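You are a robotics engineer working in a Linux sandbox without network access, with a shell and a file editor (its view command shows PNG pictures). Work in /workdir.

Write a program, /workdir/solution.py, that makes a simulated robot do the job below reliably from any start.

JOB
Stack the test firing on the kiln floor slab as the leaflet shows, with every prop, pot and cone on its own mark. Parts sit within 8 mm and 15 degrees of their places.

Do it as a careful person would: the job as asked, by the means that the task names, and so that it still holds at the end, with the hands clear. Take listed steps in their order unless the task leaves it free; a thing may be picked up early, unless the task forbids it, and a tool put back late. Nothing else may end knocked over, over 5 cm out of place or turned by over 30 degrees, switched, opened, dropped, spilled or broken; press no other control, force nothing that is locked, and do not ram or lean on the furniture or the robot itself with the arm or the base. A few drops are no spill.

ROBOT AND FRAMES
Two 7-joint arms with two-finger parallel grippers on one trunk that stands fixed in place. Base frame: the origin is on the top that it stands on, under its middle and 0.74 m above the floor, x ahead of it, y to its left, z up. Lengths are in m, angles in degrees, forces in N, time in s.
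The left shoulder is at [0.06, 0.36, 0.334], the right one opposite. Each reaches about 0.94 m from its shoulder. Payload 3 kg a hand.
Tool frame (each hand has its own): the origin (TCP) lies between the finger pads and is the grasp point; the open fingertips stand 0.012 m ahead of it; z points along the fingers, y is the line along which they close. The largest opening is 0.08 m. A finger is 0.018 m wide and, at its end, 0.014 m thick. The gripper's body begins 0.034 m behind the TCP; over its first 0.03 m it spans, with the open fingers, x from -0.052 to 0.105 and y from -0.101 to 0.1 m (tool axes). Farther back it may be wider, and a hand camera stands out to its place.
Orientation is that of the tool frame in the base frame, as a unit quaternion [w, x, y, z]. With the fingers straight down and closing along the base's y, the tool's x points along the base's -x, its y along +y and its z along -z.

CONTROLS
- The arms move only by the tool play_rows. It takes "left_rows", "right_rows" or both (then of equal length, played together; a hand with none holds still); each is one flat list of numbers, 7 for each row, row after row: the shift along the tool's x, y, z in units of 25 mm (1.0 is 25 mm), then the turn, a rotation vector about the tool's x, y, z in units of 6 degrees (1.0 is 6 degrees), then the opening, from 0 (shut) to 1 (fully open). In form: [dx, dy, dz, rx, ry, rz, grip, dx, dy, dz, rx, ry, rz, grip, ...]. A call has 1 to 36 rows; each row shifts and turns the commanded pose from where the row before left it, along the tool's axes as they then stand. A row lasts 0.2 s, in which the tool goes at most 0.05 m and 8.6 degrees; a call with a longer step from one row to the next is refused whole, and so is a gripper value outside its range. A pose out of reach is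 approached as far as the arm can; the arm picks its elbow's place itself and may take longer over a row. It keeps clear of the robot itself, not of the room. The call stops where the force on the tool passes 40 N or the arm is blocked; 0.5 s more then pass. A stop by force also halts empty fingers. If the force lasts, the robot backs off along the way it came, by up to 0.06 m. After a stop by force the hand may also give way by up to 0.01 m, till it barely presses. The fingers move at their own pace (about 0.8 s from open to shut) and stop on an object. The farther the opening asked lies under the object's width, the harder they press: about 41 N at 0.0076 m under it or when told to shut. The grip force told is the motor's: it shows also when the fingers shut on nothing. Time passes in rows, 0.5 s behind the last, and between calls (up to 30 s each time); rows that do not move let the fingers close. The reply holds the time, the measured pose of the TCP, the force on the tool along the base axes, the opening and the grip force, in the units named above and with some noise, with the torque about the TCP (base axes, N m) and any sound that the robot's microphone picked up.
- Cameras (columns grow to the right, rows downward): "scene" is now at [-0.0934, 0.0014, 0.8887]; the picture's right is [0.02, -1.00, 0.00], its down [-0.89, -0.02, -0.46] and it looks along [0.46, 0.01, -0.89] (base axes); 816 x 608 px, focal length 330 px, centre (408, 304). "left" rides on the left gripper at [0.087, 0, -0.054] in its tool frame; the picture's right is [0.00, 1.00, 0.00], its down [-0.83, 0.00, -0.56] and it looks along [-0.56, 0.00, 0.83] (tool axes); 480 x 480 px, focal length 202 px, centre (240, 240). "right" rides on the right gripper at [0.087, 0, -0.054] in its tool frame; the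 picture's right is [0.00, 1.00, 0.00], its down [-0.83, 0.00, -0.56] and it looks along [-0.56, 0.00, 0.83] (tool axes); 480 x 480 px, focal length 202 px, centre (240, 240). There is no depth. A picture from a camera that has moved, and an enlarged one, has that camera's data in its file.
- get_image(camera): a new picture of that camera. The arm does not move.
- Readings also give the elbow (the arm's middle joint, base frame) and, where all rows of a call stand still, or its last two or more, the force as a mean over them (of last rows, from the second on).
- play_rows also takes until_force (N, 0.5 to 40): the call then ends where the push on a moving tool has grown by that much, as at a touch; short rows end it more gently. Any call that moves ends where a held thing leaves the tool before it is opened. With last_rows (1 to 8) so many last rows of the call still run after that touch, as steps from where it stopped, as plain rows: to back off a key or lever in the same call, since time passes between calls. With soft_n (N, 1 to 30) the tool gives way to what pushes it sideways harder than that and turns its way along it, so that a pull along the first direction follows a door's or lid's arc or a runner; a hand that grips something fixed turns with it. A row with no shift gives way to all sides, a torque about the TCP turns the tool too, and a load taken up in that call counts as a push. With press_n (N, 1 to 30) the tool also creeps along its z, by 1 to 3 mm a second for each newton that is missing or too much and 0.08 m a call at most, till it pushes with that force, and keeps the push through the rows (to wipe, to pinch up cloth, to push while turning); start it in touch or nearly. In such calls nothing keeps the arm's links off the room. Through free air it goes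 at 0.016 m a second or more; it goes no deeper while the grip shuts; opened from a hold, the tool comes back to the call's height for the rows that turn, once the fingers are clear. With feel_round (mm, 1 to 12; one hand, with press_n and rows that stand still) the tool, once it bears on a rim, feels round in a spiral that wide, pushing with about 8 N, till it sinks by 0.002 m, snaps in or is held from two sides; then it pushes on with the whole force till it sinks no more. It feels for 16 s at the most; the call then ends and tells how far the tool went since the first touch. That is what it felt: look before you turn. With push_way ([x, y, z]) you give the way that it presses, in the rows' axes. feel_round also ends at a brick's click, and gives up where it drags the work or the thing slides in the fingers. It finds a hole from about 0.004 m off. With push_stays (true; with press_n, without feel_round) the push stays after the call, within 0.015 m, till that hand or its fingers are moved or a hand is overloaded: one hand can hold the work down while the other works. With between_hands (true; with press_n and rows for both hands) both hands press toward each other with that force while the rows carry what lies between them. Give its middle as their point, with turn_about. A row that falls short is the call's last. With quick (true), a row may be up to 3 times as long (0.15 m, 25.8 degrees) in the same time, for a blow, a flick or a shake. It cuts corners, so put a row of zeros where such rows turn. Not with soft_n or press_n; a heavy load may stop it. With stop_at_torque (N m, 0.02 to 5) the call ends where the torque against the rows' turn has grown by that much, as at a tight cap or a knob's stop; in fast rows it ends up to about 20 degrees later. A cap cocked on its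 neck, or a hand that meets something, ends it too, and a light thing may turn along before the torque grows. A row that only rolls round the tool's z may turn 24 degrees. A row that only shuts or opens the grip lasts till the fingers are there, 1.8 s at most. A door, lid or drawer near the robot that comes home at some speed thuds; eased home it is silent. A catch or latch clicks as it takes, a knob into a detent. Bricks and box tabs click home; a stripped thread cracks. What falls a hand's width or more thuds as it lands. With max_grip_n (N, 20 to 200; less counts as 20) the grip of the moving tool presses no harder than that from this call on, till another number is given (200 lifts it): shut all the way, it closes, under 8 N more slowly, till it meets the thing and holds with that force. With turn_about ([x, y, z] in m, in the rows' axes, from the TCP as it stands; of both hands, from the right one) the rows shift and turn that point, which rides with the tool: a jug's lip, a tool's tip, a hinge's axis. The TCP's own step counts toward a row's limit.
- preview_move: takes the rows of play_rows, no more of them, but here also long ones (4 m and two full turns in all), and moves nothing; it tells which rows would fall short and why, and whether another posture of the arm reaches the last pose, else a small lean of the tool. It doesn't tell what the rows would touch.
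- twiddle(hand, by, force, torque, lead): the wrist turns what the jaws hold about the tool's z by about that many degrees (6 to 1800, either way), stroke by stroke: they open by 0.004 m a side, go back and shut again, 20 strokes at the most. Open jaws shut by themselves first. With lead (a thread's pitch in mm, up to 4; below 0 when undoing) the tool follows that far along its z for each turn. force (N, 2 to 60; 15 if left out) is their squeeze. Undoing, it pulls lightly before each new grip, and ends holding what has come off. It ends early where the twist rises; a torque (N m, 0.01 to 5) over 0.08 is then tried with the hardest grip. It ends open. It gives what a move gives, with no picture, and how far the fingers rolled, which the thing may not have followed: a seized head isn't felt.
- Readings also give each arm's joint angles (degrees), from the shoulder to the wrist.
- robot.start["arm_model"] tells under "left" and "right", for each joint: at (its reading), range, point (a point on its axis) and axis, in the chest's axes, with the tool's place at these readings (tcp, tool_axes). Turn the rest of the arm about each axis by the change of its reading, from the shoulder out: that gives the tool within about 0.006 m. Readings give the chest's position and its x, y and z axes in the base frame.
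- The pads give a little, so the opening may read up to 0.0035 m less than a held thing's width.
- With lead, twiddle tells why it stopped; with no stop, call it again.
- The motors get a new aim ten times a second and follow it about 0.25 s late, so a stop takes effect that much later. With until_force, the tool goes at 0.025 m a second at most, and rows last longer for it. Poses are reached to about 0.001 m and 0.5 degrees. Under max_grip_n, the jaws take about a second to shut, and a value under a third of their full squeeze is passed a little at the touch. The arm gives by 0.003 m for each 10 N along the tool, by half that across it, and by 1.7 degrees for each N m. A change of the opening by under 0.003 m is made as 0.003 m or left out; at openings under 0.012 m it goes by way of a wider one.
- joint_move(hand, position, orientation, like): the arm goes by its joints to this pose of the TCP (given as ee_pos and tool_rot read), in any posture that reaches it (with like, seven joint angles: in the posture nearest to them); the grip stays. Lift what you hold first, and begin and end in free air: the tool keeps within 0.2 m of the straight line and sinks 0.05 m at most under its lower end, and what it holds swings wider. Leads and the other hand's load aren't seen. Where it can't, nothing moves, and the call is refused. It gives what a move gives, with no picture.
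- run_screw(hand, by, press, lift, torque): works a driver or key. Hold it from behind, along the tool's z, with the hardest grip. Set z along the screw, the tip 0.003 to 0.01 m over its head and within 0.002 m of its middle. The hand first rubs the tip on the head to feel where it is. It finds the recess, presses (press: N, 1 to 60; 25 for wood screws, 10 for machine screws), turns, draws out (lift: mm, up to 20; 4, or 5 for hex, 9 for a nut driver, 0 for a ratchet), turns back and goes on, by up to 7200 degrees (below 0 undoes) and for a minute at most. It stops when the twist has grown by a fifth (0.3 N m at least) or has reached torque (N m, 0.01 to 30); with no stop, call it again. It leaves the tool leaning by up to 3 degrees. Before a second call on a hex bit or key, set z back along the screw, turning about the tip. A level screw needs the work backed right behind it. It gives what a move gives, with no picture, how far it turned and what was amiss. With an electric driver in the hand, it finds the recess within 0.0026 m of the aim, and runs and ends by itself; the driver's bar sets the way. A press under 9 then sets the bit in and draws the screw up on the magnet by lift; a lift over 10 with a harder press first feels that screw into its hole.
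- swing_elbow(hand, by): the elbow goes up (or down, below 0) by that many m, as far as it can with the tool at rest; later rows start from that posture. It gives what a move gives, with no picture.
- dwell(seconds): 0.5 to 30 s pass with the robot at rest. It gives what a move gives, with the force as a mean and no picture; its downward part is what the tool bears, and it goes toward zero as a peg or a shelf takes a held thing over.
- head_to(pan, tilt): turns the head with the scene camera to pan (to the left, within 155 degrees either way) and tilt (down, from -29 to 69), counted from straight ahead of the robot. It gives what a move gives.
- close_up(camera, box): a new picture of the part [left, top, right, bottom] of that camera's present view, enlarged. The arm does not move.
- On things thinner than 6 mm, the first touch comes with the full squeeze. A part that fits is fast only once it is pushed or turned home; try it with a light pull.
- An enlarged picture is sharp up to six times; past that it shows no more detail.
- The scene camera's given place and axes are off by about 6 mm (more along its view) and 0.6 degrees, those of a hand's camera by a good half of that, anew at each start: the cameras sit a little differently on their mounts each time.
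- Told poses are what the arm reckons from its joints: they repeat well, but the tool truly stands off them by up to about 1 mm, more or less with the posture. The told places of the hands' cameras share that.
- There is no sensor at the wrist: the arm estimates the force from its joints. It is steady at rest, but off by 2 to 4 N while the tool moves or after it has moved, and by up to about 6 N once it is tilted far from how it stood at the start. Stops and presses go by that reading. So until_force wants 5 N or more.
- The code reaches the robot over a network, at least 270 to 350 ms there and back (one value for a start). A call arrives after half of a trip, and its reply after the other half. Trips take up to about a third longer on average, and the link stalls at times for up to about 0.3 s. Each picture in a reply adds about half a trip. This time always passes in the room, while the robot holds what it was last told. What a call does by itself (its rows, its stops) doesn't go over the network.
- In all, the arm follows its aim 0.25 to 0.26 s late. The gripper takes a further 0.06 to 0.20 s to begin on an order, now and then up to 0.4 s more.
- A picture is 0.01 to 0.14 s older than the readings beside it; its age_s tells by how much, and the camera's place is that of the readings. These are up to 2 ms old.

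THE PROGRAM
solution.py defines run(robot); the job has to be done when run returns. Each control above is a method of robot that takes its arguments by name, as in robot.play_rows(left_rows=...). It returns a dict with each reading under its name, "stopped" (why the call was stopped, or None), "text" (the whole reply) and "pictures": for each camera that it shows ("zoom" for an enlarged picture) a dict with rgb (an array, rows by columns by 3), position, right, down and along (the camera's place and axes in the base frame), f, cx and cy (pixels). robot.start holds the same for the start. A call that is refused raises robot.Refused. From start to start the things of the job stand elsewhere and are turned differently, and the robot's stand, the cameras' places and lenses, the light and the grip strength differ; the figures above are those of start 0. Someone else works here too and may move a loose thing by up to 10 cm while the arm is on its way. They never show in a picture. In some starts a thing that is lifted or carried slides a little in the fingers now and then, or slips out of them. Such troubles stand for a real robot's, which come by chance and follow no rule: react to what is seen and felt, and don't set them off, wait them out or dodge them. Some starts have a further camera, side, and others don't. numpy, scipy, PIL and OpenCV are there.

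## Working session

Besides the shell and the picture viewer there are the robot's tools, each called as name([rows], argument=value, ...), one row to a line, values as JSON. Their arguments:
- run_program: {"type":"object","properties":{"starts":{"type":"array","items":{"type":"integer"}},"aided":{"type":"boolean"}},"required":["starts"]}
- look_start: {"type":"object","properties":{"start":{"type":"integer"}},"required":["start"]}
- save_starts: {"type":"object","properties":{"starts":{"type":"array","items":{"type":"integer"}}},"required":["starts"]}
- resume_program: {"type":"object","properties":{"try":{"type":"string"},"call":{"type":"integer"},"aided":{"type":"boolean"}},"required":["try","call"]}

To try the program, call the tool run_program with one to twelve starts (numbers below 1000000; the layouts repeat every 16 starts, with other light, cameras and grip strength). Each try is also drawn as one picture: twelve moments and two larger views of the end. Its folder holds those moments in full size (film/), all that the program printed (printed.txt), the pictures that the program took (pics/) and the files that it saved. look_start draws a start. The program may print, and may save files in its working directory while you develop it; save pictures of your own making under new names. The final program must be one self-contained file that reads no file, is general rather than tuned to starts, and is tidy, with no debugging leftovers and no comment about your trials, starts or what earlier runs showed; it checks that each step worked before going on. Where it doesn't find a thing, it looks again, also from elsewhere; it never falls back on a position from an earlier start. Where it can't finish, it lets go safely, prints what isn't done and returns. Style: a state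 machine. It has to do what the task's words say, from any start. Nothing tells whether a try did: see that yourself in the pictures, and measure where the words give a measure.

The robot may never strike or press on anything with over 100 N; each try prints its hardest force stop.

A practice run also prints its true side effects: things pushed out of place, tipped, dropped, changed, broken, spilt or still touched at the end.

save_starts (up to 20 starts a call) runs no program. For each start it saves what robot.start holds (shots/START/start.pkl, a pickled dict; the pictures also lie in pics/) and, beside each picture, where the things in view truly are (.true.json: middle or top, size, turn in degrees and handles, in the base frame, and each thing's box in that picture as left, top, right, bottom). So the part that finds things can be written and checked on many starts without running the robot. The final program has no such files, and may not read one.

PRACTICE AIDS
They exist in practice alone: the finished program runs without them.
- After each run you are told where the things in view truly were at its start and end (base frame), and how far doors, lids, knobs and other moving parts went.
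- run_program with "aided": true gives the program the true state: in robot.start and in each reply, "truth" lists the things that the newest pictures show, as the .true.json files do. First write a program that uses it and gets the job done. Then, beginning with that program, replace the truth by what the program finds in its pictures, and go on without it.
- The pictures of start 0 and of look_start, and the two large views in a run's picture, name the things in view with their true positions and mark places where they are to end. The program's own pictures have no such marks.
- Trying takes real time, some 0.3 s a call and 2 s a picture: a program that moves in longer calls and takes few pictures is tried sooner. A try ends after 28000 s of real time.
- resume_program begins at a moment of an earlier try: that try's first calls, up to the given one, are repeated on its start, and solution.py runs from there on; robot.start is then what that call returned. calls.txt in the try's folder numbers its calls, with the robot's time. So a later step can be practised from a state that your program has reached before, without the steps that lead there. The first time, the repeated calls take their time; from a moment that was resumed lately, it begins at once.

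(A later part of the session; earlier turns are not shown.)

```bash
cd /workdir && ls -la . src dev runs && cat build.sh && cat src/1_shapes.py
```

```text
.:
total 68
drwxr-xr-x  8 agent agent  4096 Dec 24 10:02 .
drwxr-xr-x 22 root  root   4096 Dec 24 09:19 ..
-rw-r--r--  1 agent agent   129 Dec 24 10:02 build.sh
drwxr-xr-x  2 agent agent  4096 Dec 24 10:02 dev
drwxr-xr-x  2 agent agent  4096 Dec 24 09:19 pics
drwxr-xr-x 21 agent agent  4096 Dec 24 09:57 runs
drwxr-xr-x 34 agent agent  4096 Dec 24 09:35 shots
-rw-r--r--  1 agent agent 28287 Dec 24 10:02 solution.py
drwxr-xr-x  2 agent agent  4096 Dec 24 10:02 src
drwxr-xr-x  3 agent agent  4096 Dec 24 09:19 start0

dev:
total 44012
drwxr-xr-x 2 agent agent     4096 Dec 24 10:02 .
drwxr-xr-x 8 agent agent     4096 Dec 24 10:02 ..
-rw-r--r-- 1 agent agent   425854 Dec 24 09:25 all0.jpg
-rw-r--r-- 1 agent agent   455946 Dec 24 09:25 all1.jpg
-rw-r--r-- 1 agent agent     1893 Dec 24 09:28 base.py
-rw-r--r-- 1 agent agent     1813 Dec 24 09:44 cal.pkl
-rw-r--r-- 1 agent agent     2042 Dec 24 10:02 lib.py
-rw-r--r-- 1 agent agent   173214 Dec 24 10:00 m.jpg
-rw-r--r-- 1 agent agent   340636 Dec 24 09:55 m2.jpg
-rw-r--r-- 1 agent agent      486 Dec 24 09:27 mont.py
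-rw-r--r-- 1 agent agent 43590782 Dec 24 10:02 obs.pkl
-rw-r--r-- 1 agent agent    28287 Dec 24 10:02 sol.py
-rw-r--r-- 1 agent agent      672 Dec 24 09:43 t1.py
-rw-r--r-- 1 agent agent     1881 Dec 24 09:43 t2.py
-rw-r--r-- 1 agent agent      955 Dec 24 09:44 t3.py
-rw-r--r-- 1 agent agent     1214 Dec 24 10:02 t4.py

runs:
total 84
drwxr-xr-x 21 agent agent 4096 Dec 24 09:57 .
drwxr-xr-x  8 agent agent 4096 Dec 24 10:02 ..
drwxr-xr-x  3 agent agent 4096 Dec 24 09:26 002_start9
drwxr-xr-x  4 agent agent 4096 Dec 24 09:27 003_start9
drwxr-xr-x  4 agent agent 4096 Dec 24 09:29 004_start9
drwxr-xr-x  4 agent agent 4096 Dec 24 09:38 006_start2
drwxr-xr-x  4 agent agent 4096 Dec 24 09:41 007_start0
drwxr-xr-x  4 agent agent 4096 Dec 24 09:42 007_start1
drwxr-xr-x  4 agent agent 4096 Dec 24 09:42 007_start10
drwxr-xr-x  4 agent agent 4096 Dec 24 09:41 007_start13
drwxr-xr-x  4 agent agent 4096 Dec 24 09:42 007_start14
drwxr-xr-x  4 agent agent 4096 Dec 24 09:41 007_start4
drwxr-xr-x  4 agent agent 4096 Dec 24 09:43 007_start5
drwxr-xr-x  4 agent agent 4096 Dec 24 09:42 007_start6
drwxr-xr-x  4 agent agent 4096 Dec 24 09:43 007_start7
drwxr-xr-x  4 agent agent 4096 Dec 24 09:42 007_start9
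drwxr-xr-x  4 agent agent 4096 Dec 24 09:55 008_start19
drwxr-xr-x  4 agent agent 4096 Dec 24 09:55 008_start3
drwxr-xr-x  4 agent agent 4096 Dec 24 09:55 008_start35
drwxr-xr-x  4 agent agent 4096 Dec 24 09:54 008_start51
drwxr-xr-x  4 agent agent 4096 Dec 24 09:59 009_start8

src:
total 40
drwxr-xr-x 2 agent agent  4096 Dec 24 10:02 .
drwxr-xr-x 8 agent agent  4096 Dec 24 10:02 ..
-rw-r--r-- 1 agent agent 12999 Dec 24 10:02 1_shapes.py
-rw-r--r-- 1 agent agent 15288 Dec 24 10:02 2_vision.py
cd /workdir; cat src/1*.py src/2*.py src/3*.py src/4*.py src/5*.py src/6*.py 2>/dev/null > dev/sol.py; cp dev/sol.py solution.py
"""Stacks the test firing on the kiln floor slab, in the order of the leaflet.

Things are found by fitting their known shapes to edges in the hand cameras' pictures.
Every grasp and path is checked against a model of the table's contents, and every
placing is looked at afterwards. The state machine is the class Job at the end.

Poses are 4 x 4 matrices in the base frame; lengths are in m and angles in degrees.
"""
from collections import namedtuple
from enum import Enum, auto
from functools import cached_property, lru_cache
from itertools import product

import cv2
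import numpy as np
from scipy.optimize import least_squares
from scipy.spatial import ConvexHull
from scipy.spatial.transform import Rotation

MM = 0.001
X, Y, Z = np.eye(3)


# ---------------------------------------------------------------- geometry

def pose(position=(0, 0, 0), rotation=np.eye(3)):
    result = np.eye(4)
    result[:3, :3], result[:3, 3] = rotation, position
    return result


def turn(axis, degrees):
    return Rotation.from_rotvec(np.multiply.outer(np.radians(degrees), axis)).as_matrix()


def inverse(frame):
    return np.linalg.inv(frame)


def apply(frame, points):
    """Points given in a frame (or in each of a stack of frames), in the frame's parent."""
    return points @ np.swapaxes(frame[..., :3, :3], -1, -2) + frame[..., None, :3, 3]


def shifted(frame, by):
    result = np.array(frame)
    result[..., :3, 3] += by
    return result


def length(vectors):
    return np.linalg.norm(vectors, axis=-1)


def unit(vectors):
    return vectors / np.maximum(length(vectors), 1e-12)[..., None]


def dot(a, b):
    return np.sum(a * b, axis=-1)


def angle(a, b):
    return np.degrees(np.arccos(np.clip(dot(unit(a), unit(b)), -1, 1)))


def wrap(degrees, middle=0.0):
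    return (degrees - middle + 180) % 360 - 180 + middle


def heading(vector):
    return np.degrees(np.arctan2(vector[..., 1], vector[..., 0]))


def swing(a, b):
    """The least rotation that takes direction a to direction b."""
    return turn(unit(np.cross(a, b) + 1e-9 * Y), angle(a, b))


def levelled(frame):
    return pose(frame[:3, 3], swing(frame[:3, 2], Z) @ frame[:3, :3])


def distance(a, b):
    return length(a[..., :3, 3] - b[..., :3, 3])


def grid(*axes):
    return np.stack(np.meshgrid(*axes, indexing="ij"), -1).reshape(-1, len(axes)).astype(float)


def spaced(start, end, gap):
    return np.linspace(start, end, int(np.ceil(np.linalg.norm(np.subtract(end, start)) / gap)) + 1)


class Solid:
    """A convex body, held as the planes around it."""

    def __init__(self, points):
        hull = ConvexHull(points)
        self.corners = points[hull.vertices]
        self.planes = np.unique(hull.equations.round(5), axis=0)
        self.low, self.high = points.min(0), points.max(0)

    def gap(self, points):
        """A lower bound of each point's distance; below zero inside."""
        sides = np.maximum(np.maximum(self.low - points, points - self.high), 0)
        planes = (points @ self.planes[:, :3].T + self.planes[:, 3]).max(-1)
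        return np.where(planes > 0, np.maximum(planes, length(sides)), planes)

    def covers(self, points, margin=0.0):
        """Which points lie within the upright sides, seen from above."""
        sides = self.planes[np.abs(self.planes[:, 2]) < 0.3]
        return (points[:, :2] @ sides[:, :2].T + sides[:, 2] * self.high[2] + sides[:, 3]).max(1) < margin

    def hides(self, points, eye):
        rays = eye - points
        start = points @ self.planes[:, :3].T + self.planes[:, 3] - 0.6 * MM
        slope = unit(rays) @ self.planes[:, :3].T + 1e-12
        enter = np.where(slope < 0, -start / slope, -np.inf).max(1)
        leave = np.where(slope > 0, -start / slope, np.inf).min(1)
        return np.maximum(enter, 4 * MM) < np.minimum(leave, length(rays))


# ---------------------------------------------------------------- shapes
# An outline is an array with one row for each point of an edge: the point, the edge's
# direction, a weight, and for a printed line half its width. A shape's origin is its middle.

def edge_rows(points, directions, weight=1.0, half_width=0.0):
    rows = np.empty((len(points), 8))
    rows[:, :3], rows[:, 3:6], rows[:, 6], rows[:, 7] = points, directions, weight, half_width
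    return rows


def circle(centre, radius, weight=1.0, half_width=0.0):
    around = np.linspace(0, 2 * np.pi, int(np.clip(np.pi * radius / MM, 10, 72)), endpoint=False)
    out = np.outer(np.cos(around), X) + np.outer(np.sin(around), Y)
    return edge_rows(centre + radius * out, np.cross(Z, out), weight, half_width)


def segment(a, b, weight=1.0, half_width=0.0):
    count = int(np.clip(length(b - a) / (2 * MM), 1, 36))
    return edge_rows(a + np.outer((np.arange(count) + 0.5) / count, b - a), unit(b - a), weight, half_width)


class Shape:
    """What all shapes share: marks on top, and coloured patches on the surface."""
    round = False
    marks = np.empty((0, 8))
    spots = ()

    def outline(self, eye):
        rows = self.edges(eye)
        return np.vstack([rows, self.marks]) if eye[2] > self.height / 2 else rows

    def patches(self, eye):
        """Pairs of a colour and the points that show it to this eye."""
        return self.faces(eye) + (list(self.spots) if eye[2] > self.height / 2 else [])

    def rest_height(self, rotation):
        return -(self.hull @ rotation[2]).min()


class Turned(Shape):
    """A round shape, from its outer and inner profile: (radius, height) in mm, upward."""
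    round = True

    def __init__(self, outer, inner, colour, foot=0.0):
        self.height = outer[-1][1] * MM
        self.outer = np.array(outer) * MM - [0, self.height / 2]
        self.inner = np.array(inner or [(0, outer[-1][1])]) * MM - [0, self.height / 2]
        self.colour, self.foot = colour, foot * MM - self.height / 2
        self.radius = self.outer[:, 0].max()
        bore = self.inner[0, 0] if self.inner[0, 1] == self.outer[0, 1] else 0.0
        self.profile = np.vstack([[bore, -self.height / 2], self.outer, self.inner[::-1]])
        self.normals = unit(np.diff(self.profile, axis=0))[:, ::-1] * [1, -1]
        spokes = turn(Z, np.arange(0, 360, 22.5)) @ X
        self.hull = np.vstack([spokes * r + Z * z for r, z in self.outer])
        levels = spaced(-self.height / 2, self.height / 2, 12 * MM)
        self.skin = np.vstack([circle(Z * z, self.radius_at(z))[::1 if self.radius > 0.03 else 3, :3] for z in levels])
        self.rings = [circle(Z * z, r) for r, z in self.profile]
        samples = [(spokes * r + Z * z, spokes * normal[0] + Z * normal[1])
                   for a, b, normal in zip(self.profile, self.profile[1:], self.normals) if normal[0] > -0.5
                   for r, z in spaced(a, b, min(4 * MM, length(b - a) / 2))[1:-1:2]]
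        self.samples, self.sample_normals = (np.vstack(part) for part in zip(*samples))

    def radius_at(self, z):
        return np.interp(z, self.outer[:, 1], self.outer[:, 0], left=0, right=0)

    def unshaded(self, points, eye):
        steps = np.arange(2, 50, 1.5)[:, None, None] * MM
        probes = points + steps * unit(eye - points)
        r, z = np.hypot(probes[..., 0], probes[..., 1]), probes[..., 2]
        hollow = np.interp(z, self.inner[:, 1], self.inner[:, 0], left=-1)
        return ~((r < self.radius_at(z) - 0.05 * MM) & (r > hollow)).any(0)

    def edges(self, eye):
        parts = []
        bored = self.profile[0, 0] > 0
        normals = np.vstack([self.normals[-1], self.normals])
        for index, ((r, z), ring) in enumerate(zip(self.profile[:-1], self.rings)):
            before, after = normals[index], normals[index + 1]
            if index or bored:
                sight = np.c_[ring[:, :2] @ eye[:2] / r - r, np.full(len(ring), eye[2] - z)]
                first, second = sight @ before > 0, sight @ after > 0
                if before[0] * after[1] > before[1] * after[0]:
                    parts.append(ring[first != second])
                if (before @ after < 0.5 and before[0] > -0.5) or (index == 0) or abs(z - self.foot) < 1e-6:
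                    parts.append(ring[first & second] * [1, 1, 1, 1, 1, 1, 0.6, 1])
            if after[0] > 0.1:
                cosine = (after[0] * r - after[1] * (eye[2] - z)) / (after[0] * length(eye[:2]) + 1e-9)
                if abs(cosine) < 1:
                    top = self.profile[index + 1]
                    for side in np.radians(heading(eye)) + np.array([-1, 1]) * np.arccos(cosine):
                        out = np.array([np.cos(side), np.sin(side), 0])
                        parts.append(segment(out * r + Z * z, out * top[0] + Z * top[1]))
        rows = np.vstack(parts)
        return rows[self.unshaded(rows[:, :3], eye)]

    def faces(self, eye):
        points = self.samples[dot(unit(eye - self.samples), self.sample_normals) > 0.35]
        points = points[self.unshaded(points, eye)]
        bare = points[:, 2] < self.foot - 1e-6
        return [(self.colour, points[~bare]), ("clay", points[bare])]


class Block(Shape):
    """A box, from its size in mm."""

    def __init__(self, size, colour, weight=1.0):
        self.half = np.array(size) * MM / 2
        self.height, self.radius, self.colour = size[2] * MM, length(self.half[:2]), colour
        self.hull = grid(*[(-h, h) for h in self.half])
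        lattice = grid(*[spaced(-h, h, max(7 * MM, h / 6)) for h in self.half])
        self.skin = lattice[(np.abs(lattice) > self.half - 1e-6).any(1)]
        sides = [sign * axis for axis in (X, Y, Z) for sign in (-1, 1)]
        self.rims = [(a, b, segment((a + b - np.cross(a, b)) * self.half, (a + b + np.cross(a, b)) * self.half, weight))
                     for index, a in enumerate(sides) for b in sides[:index] if a @ b == 0]
        inside = grid(*[(-0.75, -0.3, 0.3, 0.75)] * 3)
        self.sides = [(side, np.unique(inside * (side == 0) + side, axis=0) * self.half) for side in sides]

    def facing(self, side, eye):
        return side @ unit(eye - side * self.half)

    def edges(self, eye):
        seen = [((self.facing(a, eye) > 0) * 1 + (self.facing(b, eye) > 0), rows) for a, b, rows in self.rims]
        return np.vstack([np.empty((0, 8))] + [rows * [1, 1, 1, 1, 1, 1, 1 / count, 1] for count, rows in seen if count])

    def faces(self, eye):
        area = [self.facing(side, eye) / abs(side @ self.half) for side, _ in self.sides]
        return [(self.colour, self.sides[np.argmax(area)][1])]


def print_rings(shape, rings):
    """Adds printed rings, given as (colour, x, y, radius) in mm, to a shape's top."""
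    for colour, x, y, radius in rings:
        ring = circle(np.array([x * MM, y * MM, shape.height / 2 + 0.3 * MM]), radius * MM, half_width=1.1 * MM)
        shape.marks = np.vstack([shape.marks, ring])


SLAB_RINGS = [("blue", -27, 47, 18.2), ("green", -27, -47, 18.2),
              ("prop", -56, 0, 17.7), ("prop", 28, 48.5, 17.7), ("prop", 28, -48.5, 17.7)]
SHELF_RINGS = [("yellow", -26, 42, 18.2), ("red", -26, -42, 18.2)]
HOLDER_MARK = 46
CONE_HOLES = [("teal", 30), ("white", 0), ("pink", -30)]
HOLE_DEPTH = 11 * MM


def make_slab():
    slab = Block((170, 170, 18), "grey", weight=0.2)
    print_rings(slab, SLAB_RINGS)
    return slab


def make_shelf():
    shelf = Turned([(74.8, 0), (74.8, 8)], [(18, 0), (18, 8)], "grey")
    shelf.round = False
    for ring in shelf.rings:
        ring[:, 6] = 0.3
    print_rings(shelf, SHELF_RINGS)
    corners = np.array([[HOLDER_MARK + 17.3 * x, 48.2 * y, 4.3] for x, y in ((-1, -1), (-1, 1), (1, 1), (1, -1))]) * MM
    frame = [segment(corners[k - 1], corners[k], half_width=0.75 * MM) for k in range(4)]
    shelf.marks = np.vstack([shelf.marks] + frame)
    return shelf


def make_holder():
    holder = Block((28, 90, 16), "grey", weight=0.5)
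    holder.marks = np.vstack([circle(np.array([0, y, 8]) * MM, 7.05 * MM, weight=1.5) for _, y in CONE_HOLES])
    holder.spots = [(colour, grid([10.7, 12], y + np.array([-4, -1.5, 1.5, 4]), [8]) * MM)
                    for colour, y in CONE_HOLES if colour != "white"]
    return holder


CONE_PROFILE = [(5.6, 0), (6.25, 1), (6.25, 27), (1.6, 56)]
SHAPES = {
    "slab": make_slab(),
    "shelf": make_shelf(),
    "holder": make_holder(),
    "board": Block((270, 200, 9), "wood"),
    "leaflet": Block((297, 420, 3), "grey"),
    "prop": Turned([(14, 0), (14, 60)], [(7, 0), (7, 60)], "wood"),
    "blue": Turned([(12.5, 0), (14.5, 4), (16.2, 40)], [(0, 4), (11.5, 4.1), (13, 40)], "blue", foot=4),
    "green": Turned([(11, 0), (14, 4), (16.5, 14), (16.5, 20), (14, 30), (8.5, 38), (9.5, 47)],
                    [(0, 4), (6, 4.1), (6.3, 47)], "green", foot=4),
    "yellow": Turned([(14.3, 0), (16.2, 4), (15.3, 31), (12.8, 35), (13.7, 42)],
                     [(0, 4), (10.4, 4.1), (10.6, 42)], "yellow", foot=4),
    "red": Turned([(13, 0), (13.6, 4), (17, 27.9), (18.7, 28), (19, 38)], [(0, 4), (11, 4.1), (16, 38)], "red", foot=4),
    **{colour: Turned(CONE_PROFILE, None, colour) for colour, _ in CONE_HOLES},
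}
```

```bash
cd /workdir && cat src/2_vision.py
```

```text
# ---------------------------------------------------------------- vision

# Hue, greatest departure from it, and least and greatest saturation, with the slab as white.
COLOURS = {
    "blue": (222, 22, 0.4, 1), "green": (125, 28, 0.35, 1), "teal": (178, 22, 0.25, 1),
    "yellow": (47, 10, 0.66, 1), "red": (356, 14, 0.58, 1), "pink": (344, 22, 0.18, 0.62),
    "clay": (17, 15, 0.4, 0.9), "wood": (38, 18, 0.15, 0.66),
    "white": (0, 180, 0, 0.27), "grey": (0, 180, 0, 0.22),
}
CAMERA_ON_TOOL = pose((0.087, 0, -0.054), turn(Y, -34.2) @ turn(Z, 90))

# How far a fit may move a pose: along x, y, z in m and about them in radians.
FREE = np.array([0.01, 0.01, 0.01, 0.3, 0.3, 0.3])
LEVEL = np.array([0.01, 0.01, 0.01, 1e-5, 1e-5, 0.3])
SLIDING = np.array([0.01, 0.01, 1e-6, 1e-5, 1e-5, 0.3])

Sighting = namedtuple("Sighting", "pose edges colour seen")
Edges = namedtuple("Edges", "points pixels normals weights found scale share")


def finger_solids(tool, opening):
    """The parts of a gripper that stand in its own camera's view."""
    parts = [grid((-0.021, 0.021), (-0.1, 0.1), (-0.1, -0.034))]
    for side in (-1, 1):
        for section in ([(0, 12), (15, 12), (15, -6), (0, -6)],
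                        [(6, -6), (15, -6), (27, -25), (27, -36), (10, -36), (10, -23)]):
            parts.append(np.array([[x * MM, side * (opening / 2 + y * MM), z * MM]
                                   for y, z in section for x in (-9.5, 9.5)]))
    return [Solid(apply(tool, part)) for part in parts]


def told_pose(picture):
    axes = np.array([picture["right"], picture["down"], picture["along"]]).T
    return pose(picture["position"], Rotation.from_matrix(axes).as_matrix())


class Camera:
    """What is learnt about a hand's camera: how it sits, and what white looks like."""

    def __init__(self):
        self.mount = np.eye(4)
        self.offset = np.zeros(3)
        self.white = np.ones(3, np.float32)


class View:
    """A picture from a hand's camera, with the means to project into it."""

    def __init__(self, picture, camera, opening):
        self.picture, self.camera, self.opening = picture, camera, opening
        self.told = shifted(told_pose(picture), -camera.offset)
        self.tool = self.told @ inverse(CAMERA_ON_TOOL)
        self.frame = self.told @ camera.mount
        self.eye = self.frame[:3, 3]
        self.focal = picture["f"]
        self.centre = np.array([picture["cx"], picture["cy"]]) - 0.5
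        self.size = np.array(picture["rgb"].shape[1::-1])
        self.gripper = finger_solids(self.tool, opening)
        self.cache = {}

    def renewed(self):
        return View(self.picture, self.camera, self.opening)

    def project(self, points, frame=None):
        frame = self.frame if frame is None else frame
        local = (points - frame[:3, 3]) @ frame[:3, :3]
        return local[..., :2] * (self.focal / np.maximum(local[..., 2:], 1e-3)) + self.centre

    def shows(self, points, blockers=(), border=3):
        pixels = self.project(points)
        shown = ((pixels > border) & (pixels < self.size - 1 - border)).all(1)
        for solid in [*self.gripper, *blockers]:
            corners = self.project(solid.corners)
            near = shown & ((pixels > corners.min(0) - 9) & (pixels < corners.max(0) + 9)).all(1)
            if near.any():
                shown[near] = ~solid.hides(points[near], self.eye)
        return shown

    @cached_property
    def smooth(self):
        return cv2.GaussianBlur(self.picture["rgb"].astype(np.float32), (0, 0), 0.8) / self.camera.white

    @cached_property
    def features(self):
        """Log brightness, two colour contrasts, and the log of the darkest channel."""
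        red, green, blue = cv2.split(np.log(self.smooth + 12))
        return cv2.merge([(red + green + blue) / 3, red - green, green - blue, np.minimum(np.minimum(red, green), blue)])

    @cached_property
    def faintest(self):
        """The weakest step that counts as an edge in this picture's grain."""
        steps = length(self.features[::3, 2:, :3] - self.features[::3, :-2, :3])
        return max(0.018, 1.5 * float(np.percentile(steps, 40)))

    def mask(self, colour):
        if colour not in self.cache:
            hue, saturation, _ = cv2.split(cv2.cvtColor(self.smooth + 1, cv2.COLOR_RGB2HSV))
            middle, spread, least, most = COLOURS[colour]
            self.cache[colour] = (np.abs(wrap(hue - middle)) <= spread) & (saturation >= least) & (saturation <= most)
        return self.cache[colour]

    def edge_maps(self, slack):
        """For eight directions, how clearly an edge lies within so many pixels (0 to 255)."""
        if slack not in self.cache:
            if slack:
                disc = cv2.getStructuringElement(cv2.MORPH_ELLIPSE, (2 * slack + 1,) * 2)
                maps = [cv2.GaussianBlur(cv2.dilate(sharp, disc), (0, 0), 0.6 * slack) for sharp in self.edge_maps(0)]
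            else:
                du, dv = (cv2.Sobel(self.features[..., :3], -1, k, 1 - k, scale=0.25) for k in (1, 0))
                uu, uv, vv = dot(du, du), dot(du, dv), dot(dv, dv)
                whole = uu + vv + 1e-9
                strength = 255 * whole / (whole + (1.8 * self.faintest) ** 2)
                maps = [(strength * ((uu * c * c + 2 * uv * c * s + vv * s * s) / whole) ** 6).astype(np.uint8)
                        for c, s, _ in (turn(Z, np.arange(8) * 22.5) @ X).tolist()]
            self.cache[slack] = np.array(maps)
        return self.cache[slack]

    def index(self, points):
        """Where points fall in the flattened picture."""
        pixels = np.clip(self.project(points) + 0.5, 0, self.size - 1).astype(np.int32)
        return pixels[..., 1] * self.size[0] + pixels[..., 0]

    def trace(self, shape, frame):
        """A shape's outline rows, their places in the room, and their normals in the picture."""
        rows = shape.outline((self.eye - frame[:3, 3]) @ frame[:3, :3])
        points = apply(frame, rows[:, :3])
        along = unit(self.project(apply(frame, rows[:, :3] + 1e-4 * rows[:, 3:6])) - self.project(points))
        return rows, points, along[:, ::-1] * [1, -1]


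def find_edges(shape, frame, view, reach, blockers):
    """Seeks the picture's edges within reach of the outline of a shape at this pose."""
    rows, points, normals = view.trace(shape, frame)
    shown = view.shows(points, blockers)
    if shown.sum() < 8:
        return None
    share = rows[shown, 6].sum() / rows[:, 6].sum()
    rows, points, normals = rows[shown], points[shown], normals[shown]
    pixels = view.project(points)
    scale = (points - view.eye) @ view.frame[:3, 2] / view.focal
    span = int(np.clip(reach / np.median(scale), 3, 40))
    steps = np.arange(-span - 2, span + 3)
    aside = normals[:, ::-1] * [1, -1] * np.clip(0.5 * MM / scale, 1, 3)[:, None]

    def slopes(middle):
        line = middle[:, None] + steps[:, None] * normals[:, None]
        values = sum(cv2.remap(view.features, (line + k * aside[:, None]).astype(np.float32), None,
                               cv2.INTER_LINEAR, borderMode=cv2.BORDER_REPLICATE) for k in (-1, 0, 1)) / 3
        return values[:, 2:] - values[:, :-2]

    strength = length(slopes(pixels)[..., :3])
    printed = rows[:, 7] > 0
    if printed.any():
        border = view.project(apply(frame, rows[:, :3] + rows[:, 7:] * np.cross(Z, rows[:, 3:6])))
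        half = np.maximum(np.abs(dot(border - pixels, normals)), 1)[:, None] * normals
        falling, rising = -slopes(pixels - half)[..., 3], slopes(pixels + half)[..., 3]
        strength[printed] = np.sqrt(np.maximum(falling, 0) * np.maximum(rising, 0))[printed]
    before, peak, after = strength[:, :-2], strength[:, 1:-1], strength[:, 2:]
    offsets = steps[2:-2] + 0.5 * (after - before) / np.maximum(2 * peak - before - after, 1e-6)
    worth = (peak >= before) & (peak > after) & (peak > view.faintest)
    worth = worth * peak / (peak + 4 * view.faintest) * np.exp(-(steps[2:-2] / span) ** 2)
    best = np.arange(len(rows)), worth.argmax(1)
    found = worth[best] > 0
    return Edges(rows[:, :3], pixels + (found * offsets[best])[:, None] * normals, normals, rows[:, 6], found, scale, share)


def misfit(edges, frame, view, camera_frame=None):
    """How far each edge point lies from the outline, in m."""
    return dot(edges.pixels - view.project(apply(frame, edges.points), camera_frame), edges.normals) * edges.scale


def fit(shape, start, views, freedom, blockers=(), reach=4 * MM, axes=np.eye(3)):
    """Moves a pose, as far as freedom (along these axes) lets it, till the outline lies on edges."""
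    frame, moved = start, np.zeros(6)
    while True:
        matches = [(view, find_edges(shape, frame, view, reach, blockers)) for view in views]
        matches = [(view, edges) for view, edges in matches if edges]
        views = [view for view, _ in matches]
        for _ in range(3):
            stiffness, pull = np.diag(freedom ** -2.0), -moved / freedom ** 2
            for view, edges in matches:
                points = apply(frame, edges.points)
                slant = dot(edges.normals, edges.pixels - view.centre) / view.focal
                way = np.c_[edges.normals, -slant] @ view.frame[:3, :3].T
                slope = np.c_[way @ axes, np.cross(points - frame[:3, 3], way) @ axes]
                error = misfit(edges, frame, view)
                weight = edges.weights * edges.found / np.maximum(edges.scale, 0.3 * MM) ** 2
                weight /= (1 + (error / np.maximum(reach / 2, 1.5 * edges.scale)) ** 2) ** 2
                stiffness += slope.T @ (slope * weight[:, None])
                pull += slope.T @ (weight * error)
            moved += np.linalg.solve(stiffness, pull)
            frame = pose(start[:3, 3] + axes @ moved[:3], Rotation.from_rotvec(axes @ moved[3:]).as_matrix() @ start[:3, :3])
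        if reach < 1.0 * MM:
            return judge(shape, frame, views, blockers)
        reach *= 0.65


def judge(shape, frame, views, blockers=()):
    """What share of the outline lies on edges, what share has the right colour, and how much is in view."""
    edge_hits, colour_hits, seen = np.zeros(2), np.zeros(2), 0.0
    for view in views:
        edges = find_edges(shape, frame, view, 1 * MM, blockers)
        if edges is None:
            continue
        seen = max(seen, edges.share)
        close = edges.found & (np.abs(misfit(edges, frame, view)) < np.maximum(0.5 * MM, 1.3 * edges.scale))
        edge_hits += edges.weights @ close, edges.weights.sum()
        for colour, points in shape.patches((view.eye - frame[:3, 3]) @ frame[:3, :3]):
            points = apply(frame, points)
            points = points[view.shows(points, blockers)]
            colour_hits += view.mask(colour).ravel()[view.index(points)].sum(), len(points)
    return Sighting(frame, edge_hits[0] / max(edge_hits[1], 1), colour_hits[0] / max(colour_hits[1], 1), seen)


def thinned(rows, count):
    return rows[np.linspace(0, len(rows) - 1, min(count, len(rows))).astype(int)]


def scan(shape, rotations, places, views, step, blockers=(), count=6):
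    """Tries a shape resting on each place in each rotation; gives the likeliest poses."""
    shown = np.array([view.shows(places + Z * shape.rest_height(rotations[0]), blockers) for view in views])
    ranges = [length(view.eye - places[seen]).min() for view, seen in zip(views, shown) if seen.any()]
    if not ranges:
        return []
    tinted = np.zeros(len(places))
    for view, seen in zip(views, shown):
        near = cv2.dilate(view.mask(shape.colour).astype(np.uint8), np.ones((int(0.016 * view.focal / view.eye[2]),) * 2))
        tinted += seen * near.ravel()[view.index(places + Z * shape.rest_height(rotations[0]))]
    likely = tinted > 0.55 * np.maximum(shown.sum(0), 1)
    places, shown = places[likely], shown[:, likely]
    cells = np.floor(places[:, :2] / (0.3 * min(ranges))) @ [1, 1000]
    leads = []
    for cell, rotation in product(np.unique(cells), rotations):
        inside = cells == cell
        middles = places[inside] + Z * shape.rest_height(rotation)
        frame = pose(middles.mean(0), rotation)
        total = np.zeros(len(middles))
        for view, seen in zip(views, shown[:, inside]):
            if seen.any():
                total[seen] += likeness(shape, frame, middles[seen] - frame[:3, 3], view, step)
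        total /= shown[:, inside].sum(0) + 0.2
        for _ in range(min(count, 3)):
            best = total.argmax()
            leads.append((total[best], pose(middles[best], rotation)))
            total[length(middles - middles[best]) < 6 * step] = 0
    chosen = []
    for score, frame in sorted(leads, key=lambda lead: -lead[0]):
        if len(chosen) == count or score < 0.15:
            break
        axis = 2 if shape.round else 0
        if all(distance(frame, other) > 5 * step or angle(frame[:3, axis], other[:3, axis]) > 40 for other in chosen):
            chosen.append(frame)
    return chosen


def likeness(shape, frame, shifts, view, step):
    """A quick score from 0 to 1 for a shape at a pose moved by each of the shifts."""
    rows, points, normals = view.trace(shape, frame)
    picked = np.searchsorted(np.cumsum(rows[:, 6]), (np.arange(48) + 0.5) / 48 * rows[:, 6].sum())
    layers = np.round(heading(normals[picked]) / 22.5).astype(int) % 8 * view.size.prod()
    depth = (frame[:3, 3] + shifts.mean(0) - view.eye) @ view.frame[:3, 2]
    maps = view.edge_maps(2 ** int(np.clip(np.log2(0.9 * step * view.focal / depth), 0, 4)))
    edges = maps.ravel()[layers + view.index(shifts[:, None] + points[picked])].mean(1) / 255
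    tints = [view.mask(colour).ravel()[view.index(shifts[:, None] + apply(frame, thinned(patch, 1 + len(patch) // 4)))]
             for colour, patch in shape.patches((view.eye - frame[:3, 3]) @ frame[:3, :3])]
    tints = np.hstack(tints)
    return edges * (0.3 + 0.7 * tints.sum(1) / max(tints.shape[1], 1))


def calibrate(camera, sightings):
    """Finds how a camera sits on its hand from views of the level slab; gives the slab's pose and the misfit."""
    slab = SHAPES["slab"]
    matches = [(view, find_edges(slab, frame, view, 1 * MM, ())) for view, frame in sightings]

    def unpack(values):
        return (pose(values[:3], Rotation.from_rotvec(values[3:6]).as_matrix()),
                pose([*values[6:8], slab.height / 2], turn(Z, np.degrees(values[8]))))

    def errors(values):
        mount, frame = unpack(values)
        parts = [(misfit(edges, frame, view, view.told @ mount) * edges.weights)[edges.found] for view, edges in matches]
        return np.concatenate(parts + [values[:3] * 0.05, values[3:6] * 0.05]) / MM

    first = sightings[0][1]
    guess = np.r_[np.zeros(6), first[:2, 3], np.radians(heading(first[:3, 0]))]
    result = least_squares(errors, guess, loss="soft_l1", f_scale=0.5, x_scale=0.01)
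    camera.mount, frame = unpack(result.x)
    return frame, np.median(np.abs(result.fun)) * MM


def balance_white(view, slab_pose):
    points = apply(slab_pose, grid(spaced(-0.07, 0.07, 0.01), spaced(-0.07, 0.07, 0.01), [0.009]))
    points = points[view.shows(points)]
    if len(points) > 50:
        white = np.median(view.picture["rgb"].reshape(-1, 3)[view.index(points)], axis=0)
        view.camera.white = (white / white.mean()).astype(np.float32)
```

```bash
cd /workdir && cat dev/lib.py dev/base.py dev/t4.py
```

```text
import pickle,time,sys,glob,os
from sol import *
from PIL import Image
np.set_printoptions(suppress=True,precision=2,linewidth=200)
KEY={'slab':'slab','prop':'prop','shelf':'shelf','green':'green','blue':'blue','red':'red','yellow brush':'yellow','holder':'holder','pink':'pink','white':'white','teal':'teal','board':'board','leaflet':'leaflet'}
def truths(T):
    out=[]
    for t in T:
        for k,v in KEY.items():
            if k in t['name']:
                if not any(o[0]==v and length(o[1][:3,3]-t['centre'])<0.005 for o in out):
                    out.append((v,pose(t['centre'],turn(Z,t['yaw']-90)),t.get('tilt',0)))
                break
    return out
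def draw(view,items,scale=1,blockers=()):
    im=cv2.resize(view.picture['rgb'],None,fx=scale,fy=scale,interpolation=cv2.INTER_CUBIC)
    for shape,T in items:
        rows,P,n=view.trace(shape,T); ok=view.shows(P,blockers)
        for u in (view.project(P[ok])+.5)*scale-.5: cv2.circle(im,(int(u[0]*16),int(u[1]*16)),14,(255,0,255),-1,cv2.LINE_AA,4)
    return im
def sheet(ims,cols,out='dev/m.jpg',size=None):
    if size: ims=[cv2.resize(i,(size,size),interpolation=cv2.INTER_AREA) for i in ims]
    ims=list(ims)+[ims[0]*0]*(-len(ims)%cols)
    Image.fromarray(np.vstack([np.hstack(ims[i:i+cols]) for i in range(0,len(ims),cols)])).save(out,quality=90)
def cal_cam(pics,slabT,verbose=False):
    cam=Camera()
    cam.offset=np.median([(told_pose(p)@inverse(CAMERA_ON_TOOL))[:3,3]-t for p,t in pics],axis=0)
    S=[]
    for p,t in pics:
        balance_white(View(p,cam,0.08),slabT); v=View(p,cam,0.08)
        pl=grid(spaced(-.025,.025,.002),spaced(-.025,.025,.002),[0])+slabT[:3,3]*[1,1,0]
        c=scan(SHAPES['slab'],[slabT[:3,:3]],pl,[v],0.004,count=1)
        s=fit(SHAPES['slab'],c[0],[v],FREE,reach=6*MM); S.append((v,s.pose))
        if verbose: print('  ',np.array(s[1:]))
    T,e=calibrate(cam,S)
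    if verbose: print(cam.mount[:3,3]*1000,np.degrees(Rotation.from_matrix(cam.mount[:3,:3]).as_rotvec()),(T-slabT)[:3,3]*1000,e*1000,cam.white)
    return cam
import numpy as np, pickle, time
from scipy.spatial.transform import Rotation as Rot
from PIL import Image
def q2R(q): return Rot.from_quat([q[1],q[2],q[3],q[0]]).as_matrix()
def R2q(R):
    q=Rot.from_matrix(R).as_quat(); return [float(q[3]),float(q[0]),float(q[1]),float(q[2])]
DOWN=np.diag([-1.,1,-1])
def rot(ax,d): return Rot.from_euler(ax,d,degrees=True).as_matrix()
class B:
    def __init__(s,robot):
        s.r=robot; s.last=robot.start; s.grip={'left':1.,'right':1.}
    def pose(s,h): return np.array(s.last[h+'_ee_pos']),q2R(s.last[h+'_tool_rot'])
    def move(s,h,p,R=None,step=0.04,turn=8,grip=None,**kw):
        p0,R0=s.pose(h); p=np.array(p,float)
        if R is None: R=R0
        if grip is not None: s.grip[h]=grip
        rv=Rot.from_matrix(R0.T@R).as_rotvec()
        n=int(max(1,np.ceil(np.linalg.norm(p-p0)/step),np.ceil(np.degrees(np.linalg.norm(rv))/turn)))
        rows=[];Rc=R0
        for i in range(n):
            rows.append(list(Rc.T@(p-p0)/n/0.025)+list(np.degrees(rv)/n/6)+[s.grip[h]])
            Rc=Rc@Rot.from_rotvec(rv/n).as_matrix()
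        for i in range(0,n,36):
            s.last=s.r.play_rows(**{h+'_rows':[float(x) for r in rows[i:i+36] for x in r]},**kw)
            if s.last['stopped']: print('STOP',s.last['stopped']); break
        return s.last
    def zoom(s,h,P,size,name=None):
        p,R=s.pose(h)
        C=p+R@np.array([0.087,0,-0.054]); ri=R@[0,1,0]; dn=R@[-0.827,0,-0.562]; al=R@[-0.562,0,0.827]
        d=np.array(P)-C; z=d@al; u=240+202*(d@ri)/z; v=240+202*(d@dn)/z
        w=int(min(240,max(40,202*size/2/z)))
        u=int(np.clip(u,w,480-w)); v=int(np.clip(v,w,480-w))
        r=s.r.close_up(camera=h,box=[u-w,v-w,u+w,v+w])
        if name:
            Image.fromarray(r['pictures']['zoom']['rgb']).save(name+'.png')
            pickle.dump((r['pictures']['zoom'],r.get('truth'),p,R),open(name+'.pkl','wb'))
        return r
from lib import *
OBS=[]
for s in (19,35,3,51):
    d=f'runs/008_start{s}/'
    L=lambda n:pickle.load(open(d+n+'.pkl','rb'))
    TT=truths(pickle.load(open(d+'cal_left_0.pkl','rb'))[1])
    slab=[t for t in TT if t[0]=='slab'][0][1]
    cams={h:cal_cam([(L(f'cal_{h}_{a}')[0],L(f'cal_{h}_{a}')[2]) for a in (-70,0,70)],slab,True) for h in ('left','right')}
    for n,h,dz,w in [('blue','right',28,32),('green','left',24,32),('yellow','left',28,30),('red','left',33,38),('prop0','right',46,28),('prop1','right',46,28),('prop2','right',46,28),('teal','left',28,12.3),('white','left',28,12.3),('pink','left',28,12.3)]:
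        k=n.rstrip('012'); sh=SHAPES[k]
        for suf in 'abs':
            if not os.path.exists(d+f'{n}_{suf}.pkl'): continue
            p,_,t,R=L(f'{n}_{suf}')
            v=View(p,cams['right' if suf=='s' else h],{'a':w+15,'b':w,'s':80}[suf]*MM)
            c={'a':t-[0,0,0.07],'b':t,'s':np.array([.55,.1,.36])}[suf]+Z*(sh.height/2-dz*MM)
            r=fit(sh,pose(c),[v],LEVEL)
            print(s,n,suf,(r.pose[:3,3]-c)*1000,np.array(r[1:]))
            if r.edges>0.45 and r.colour>0.5: OBS.append((k,suf,v.picture,v.camera,v.opening,r.pose,c))
pickle.dump(OBS,open('dev/obs.pkl','wb'))
```

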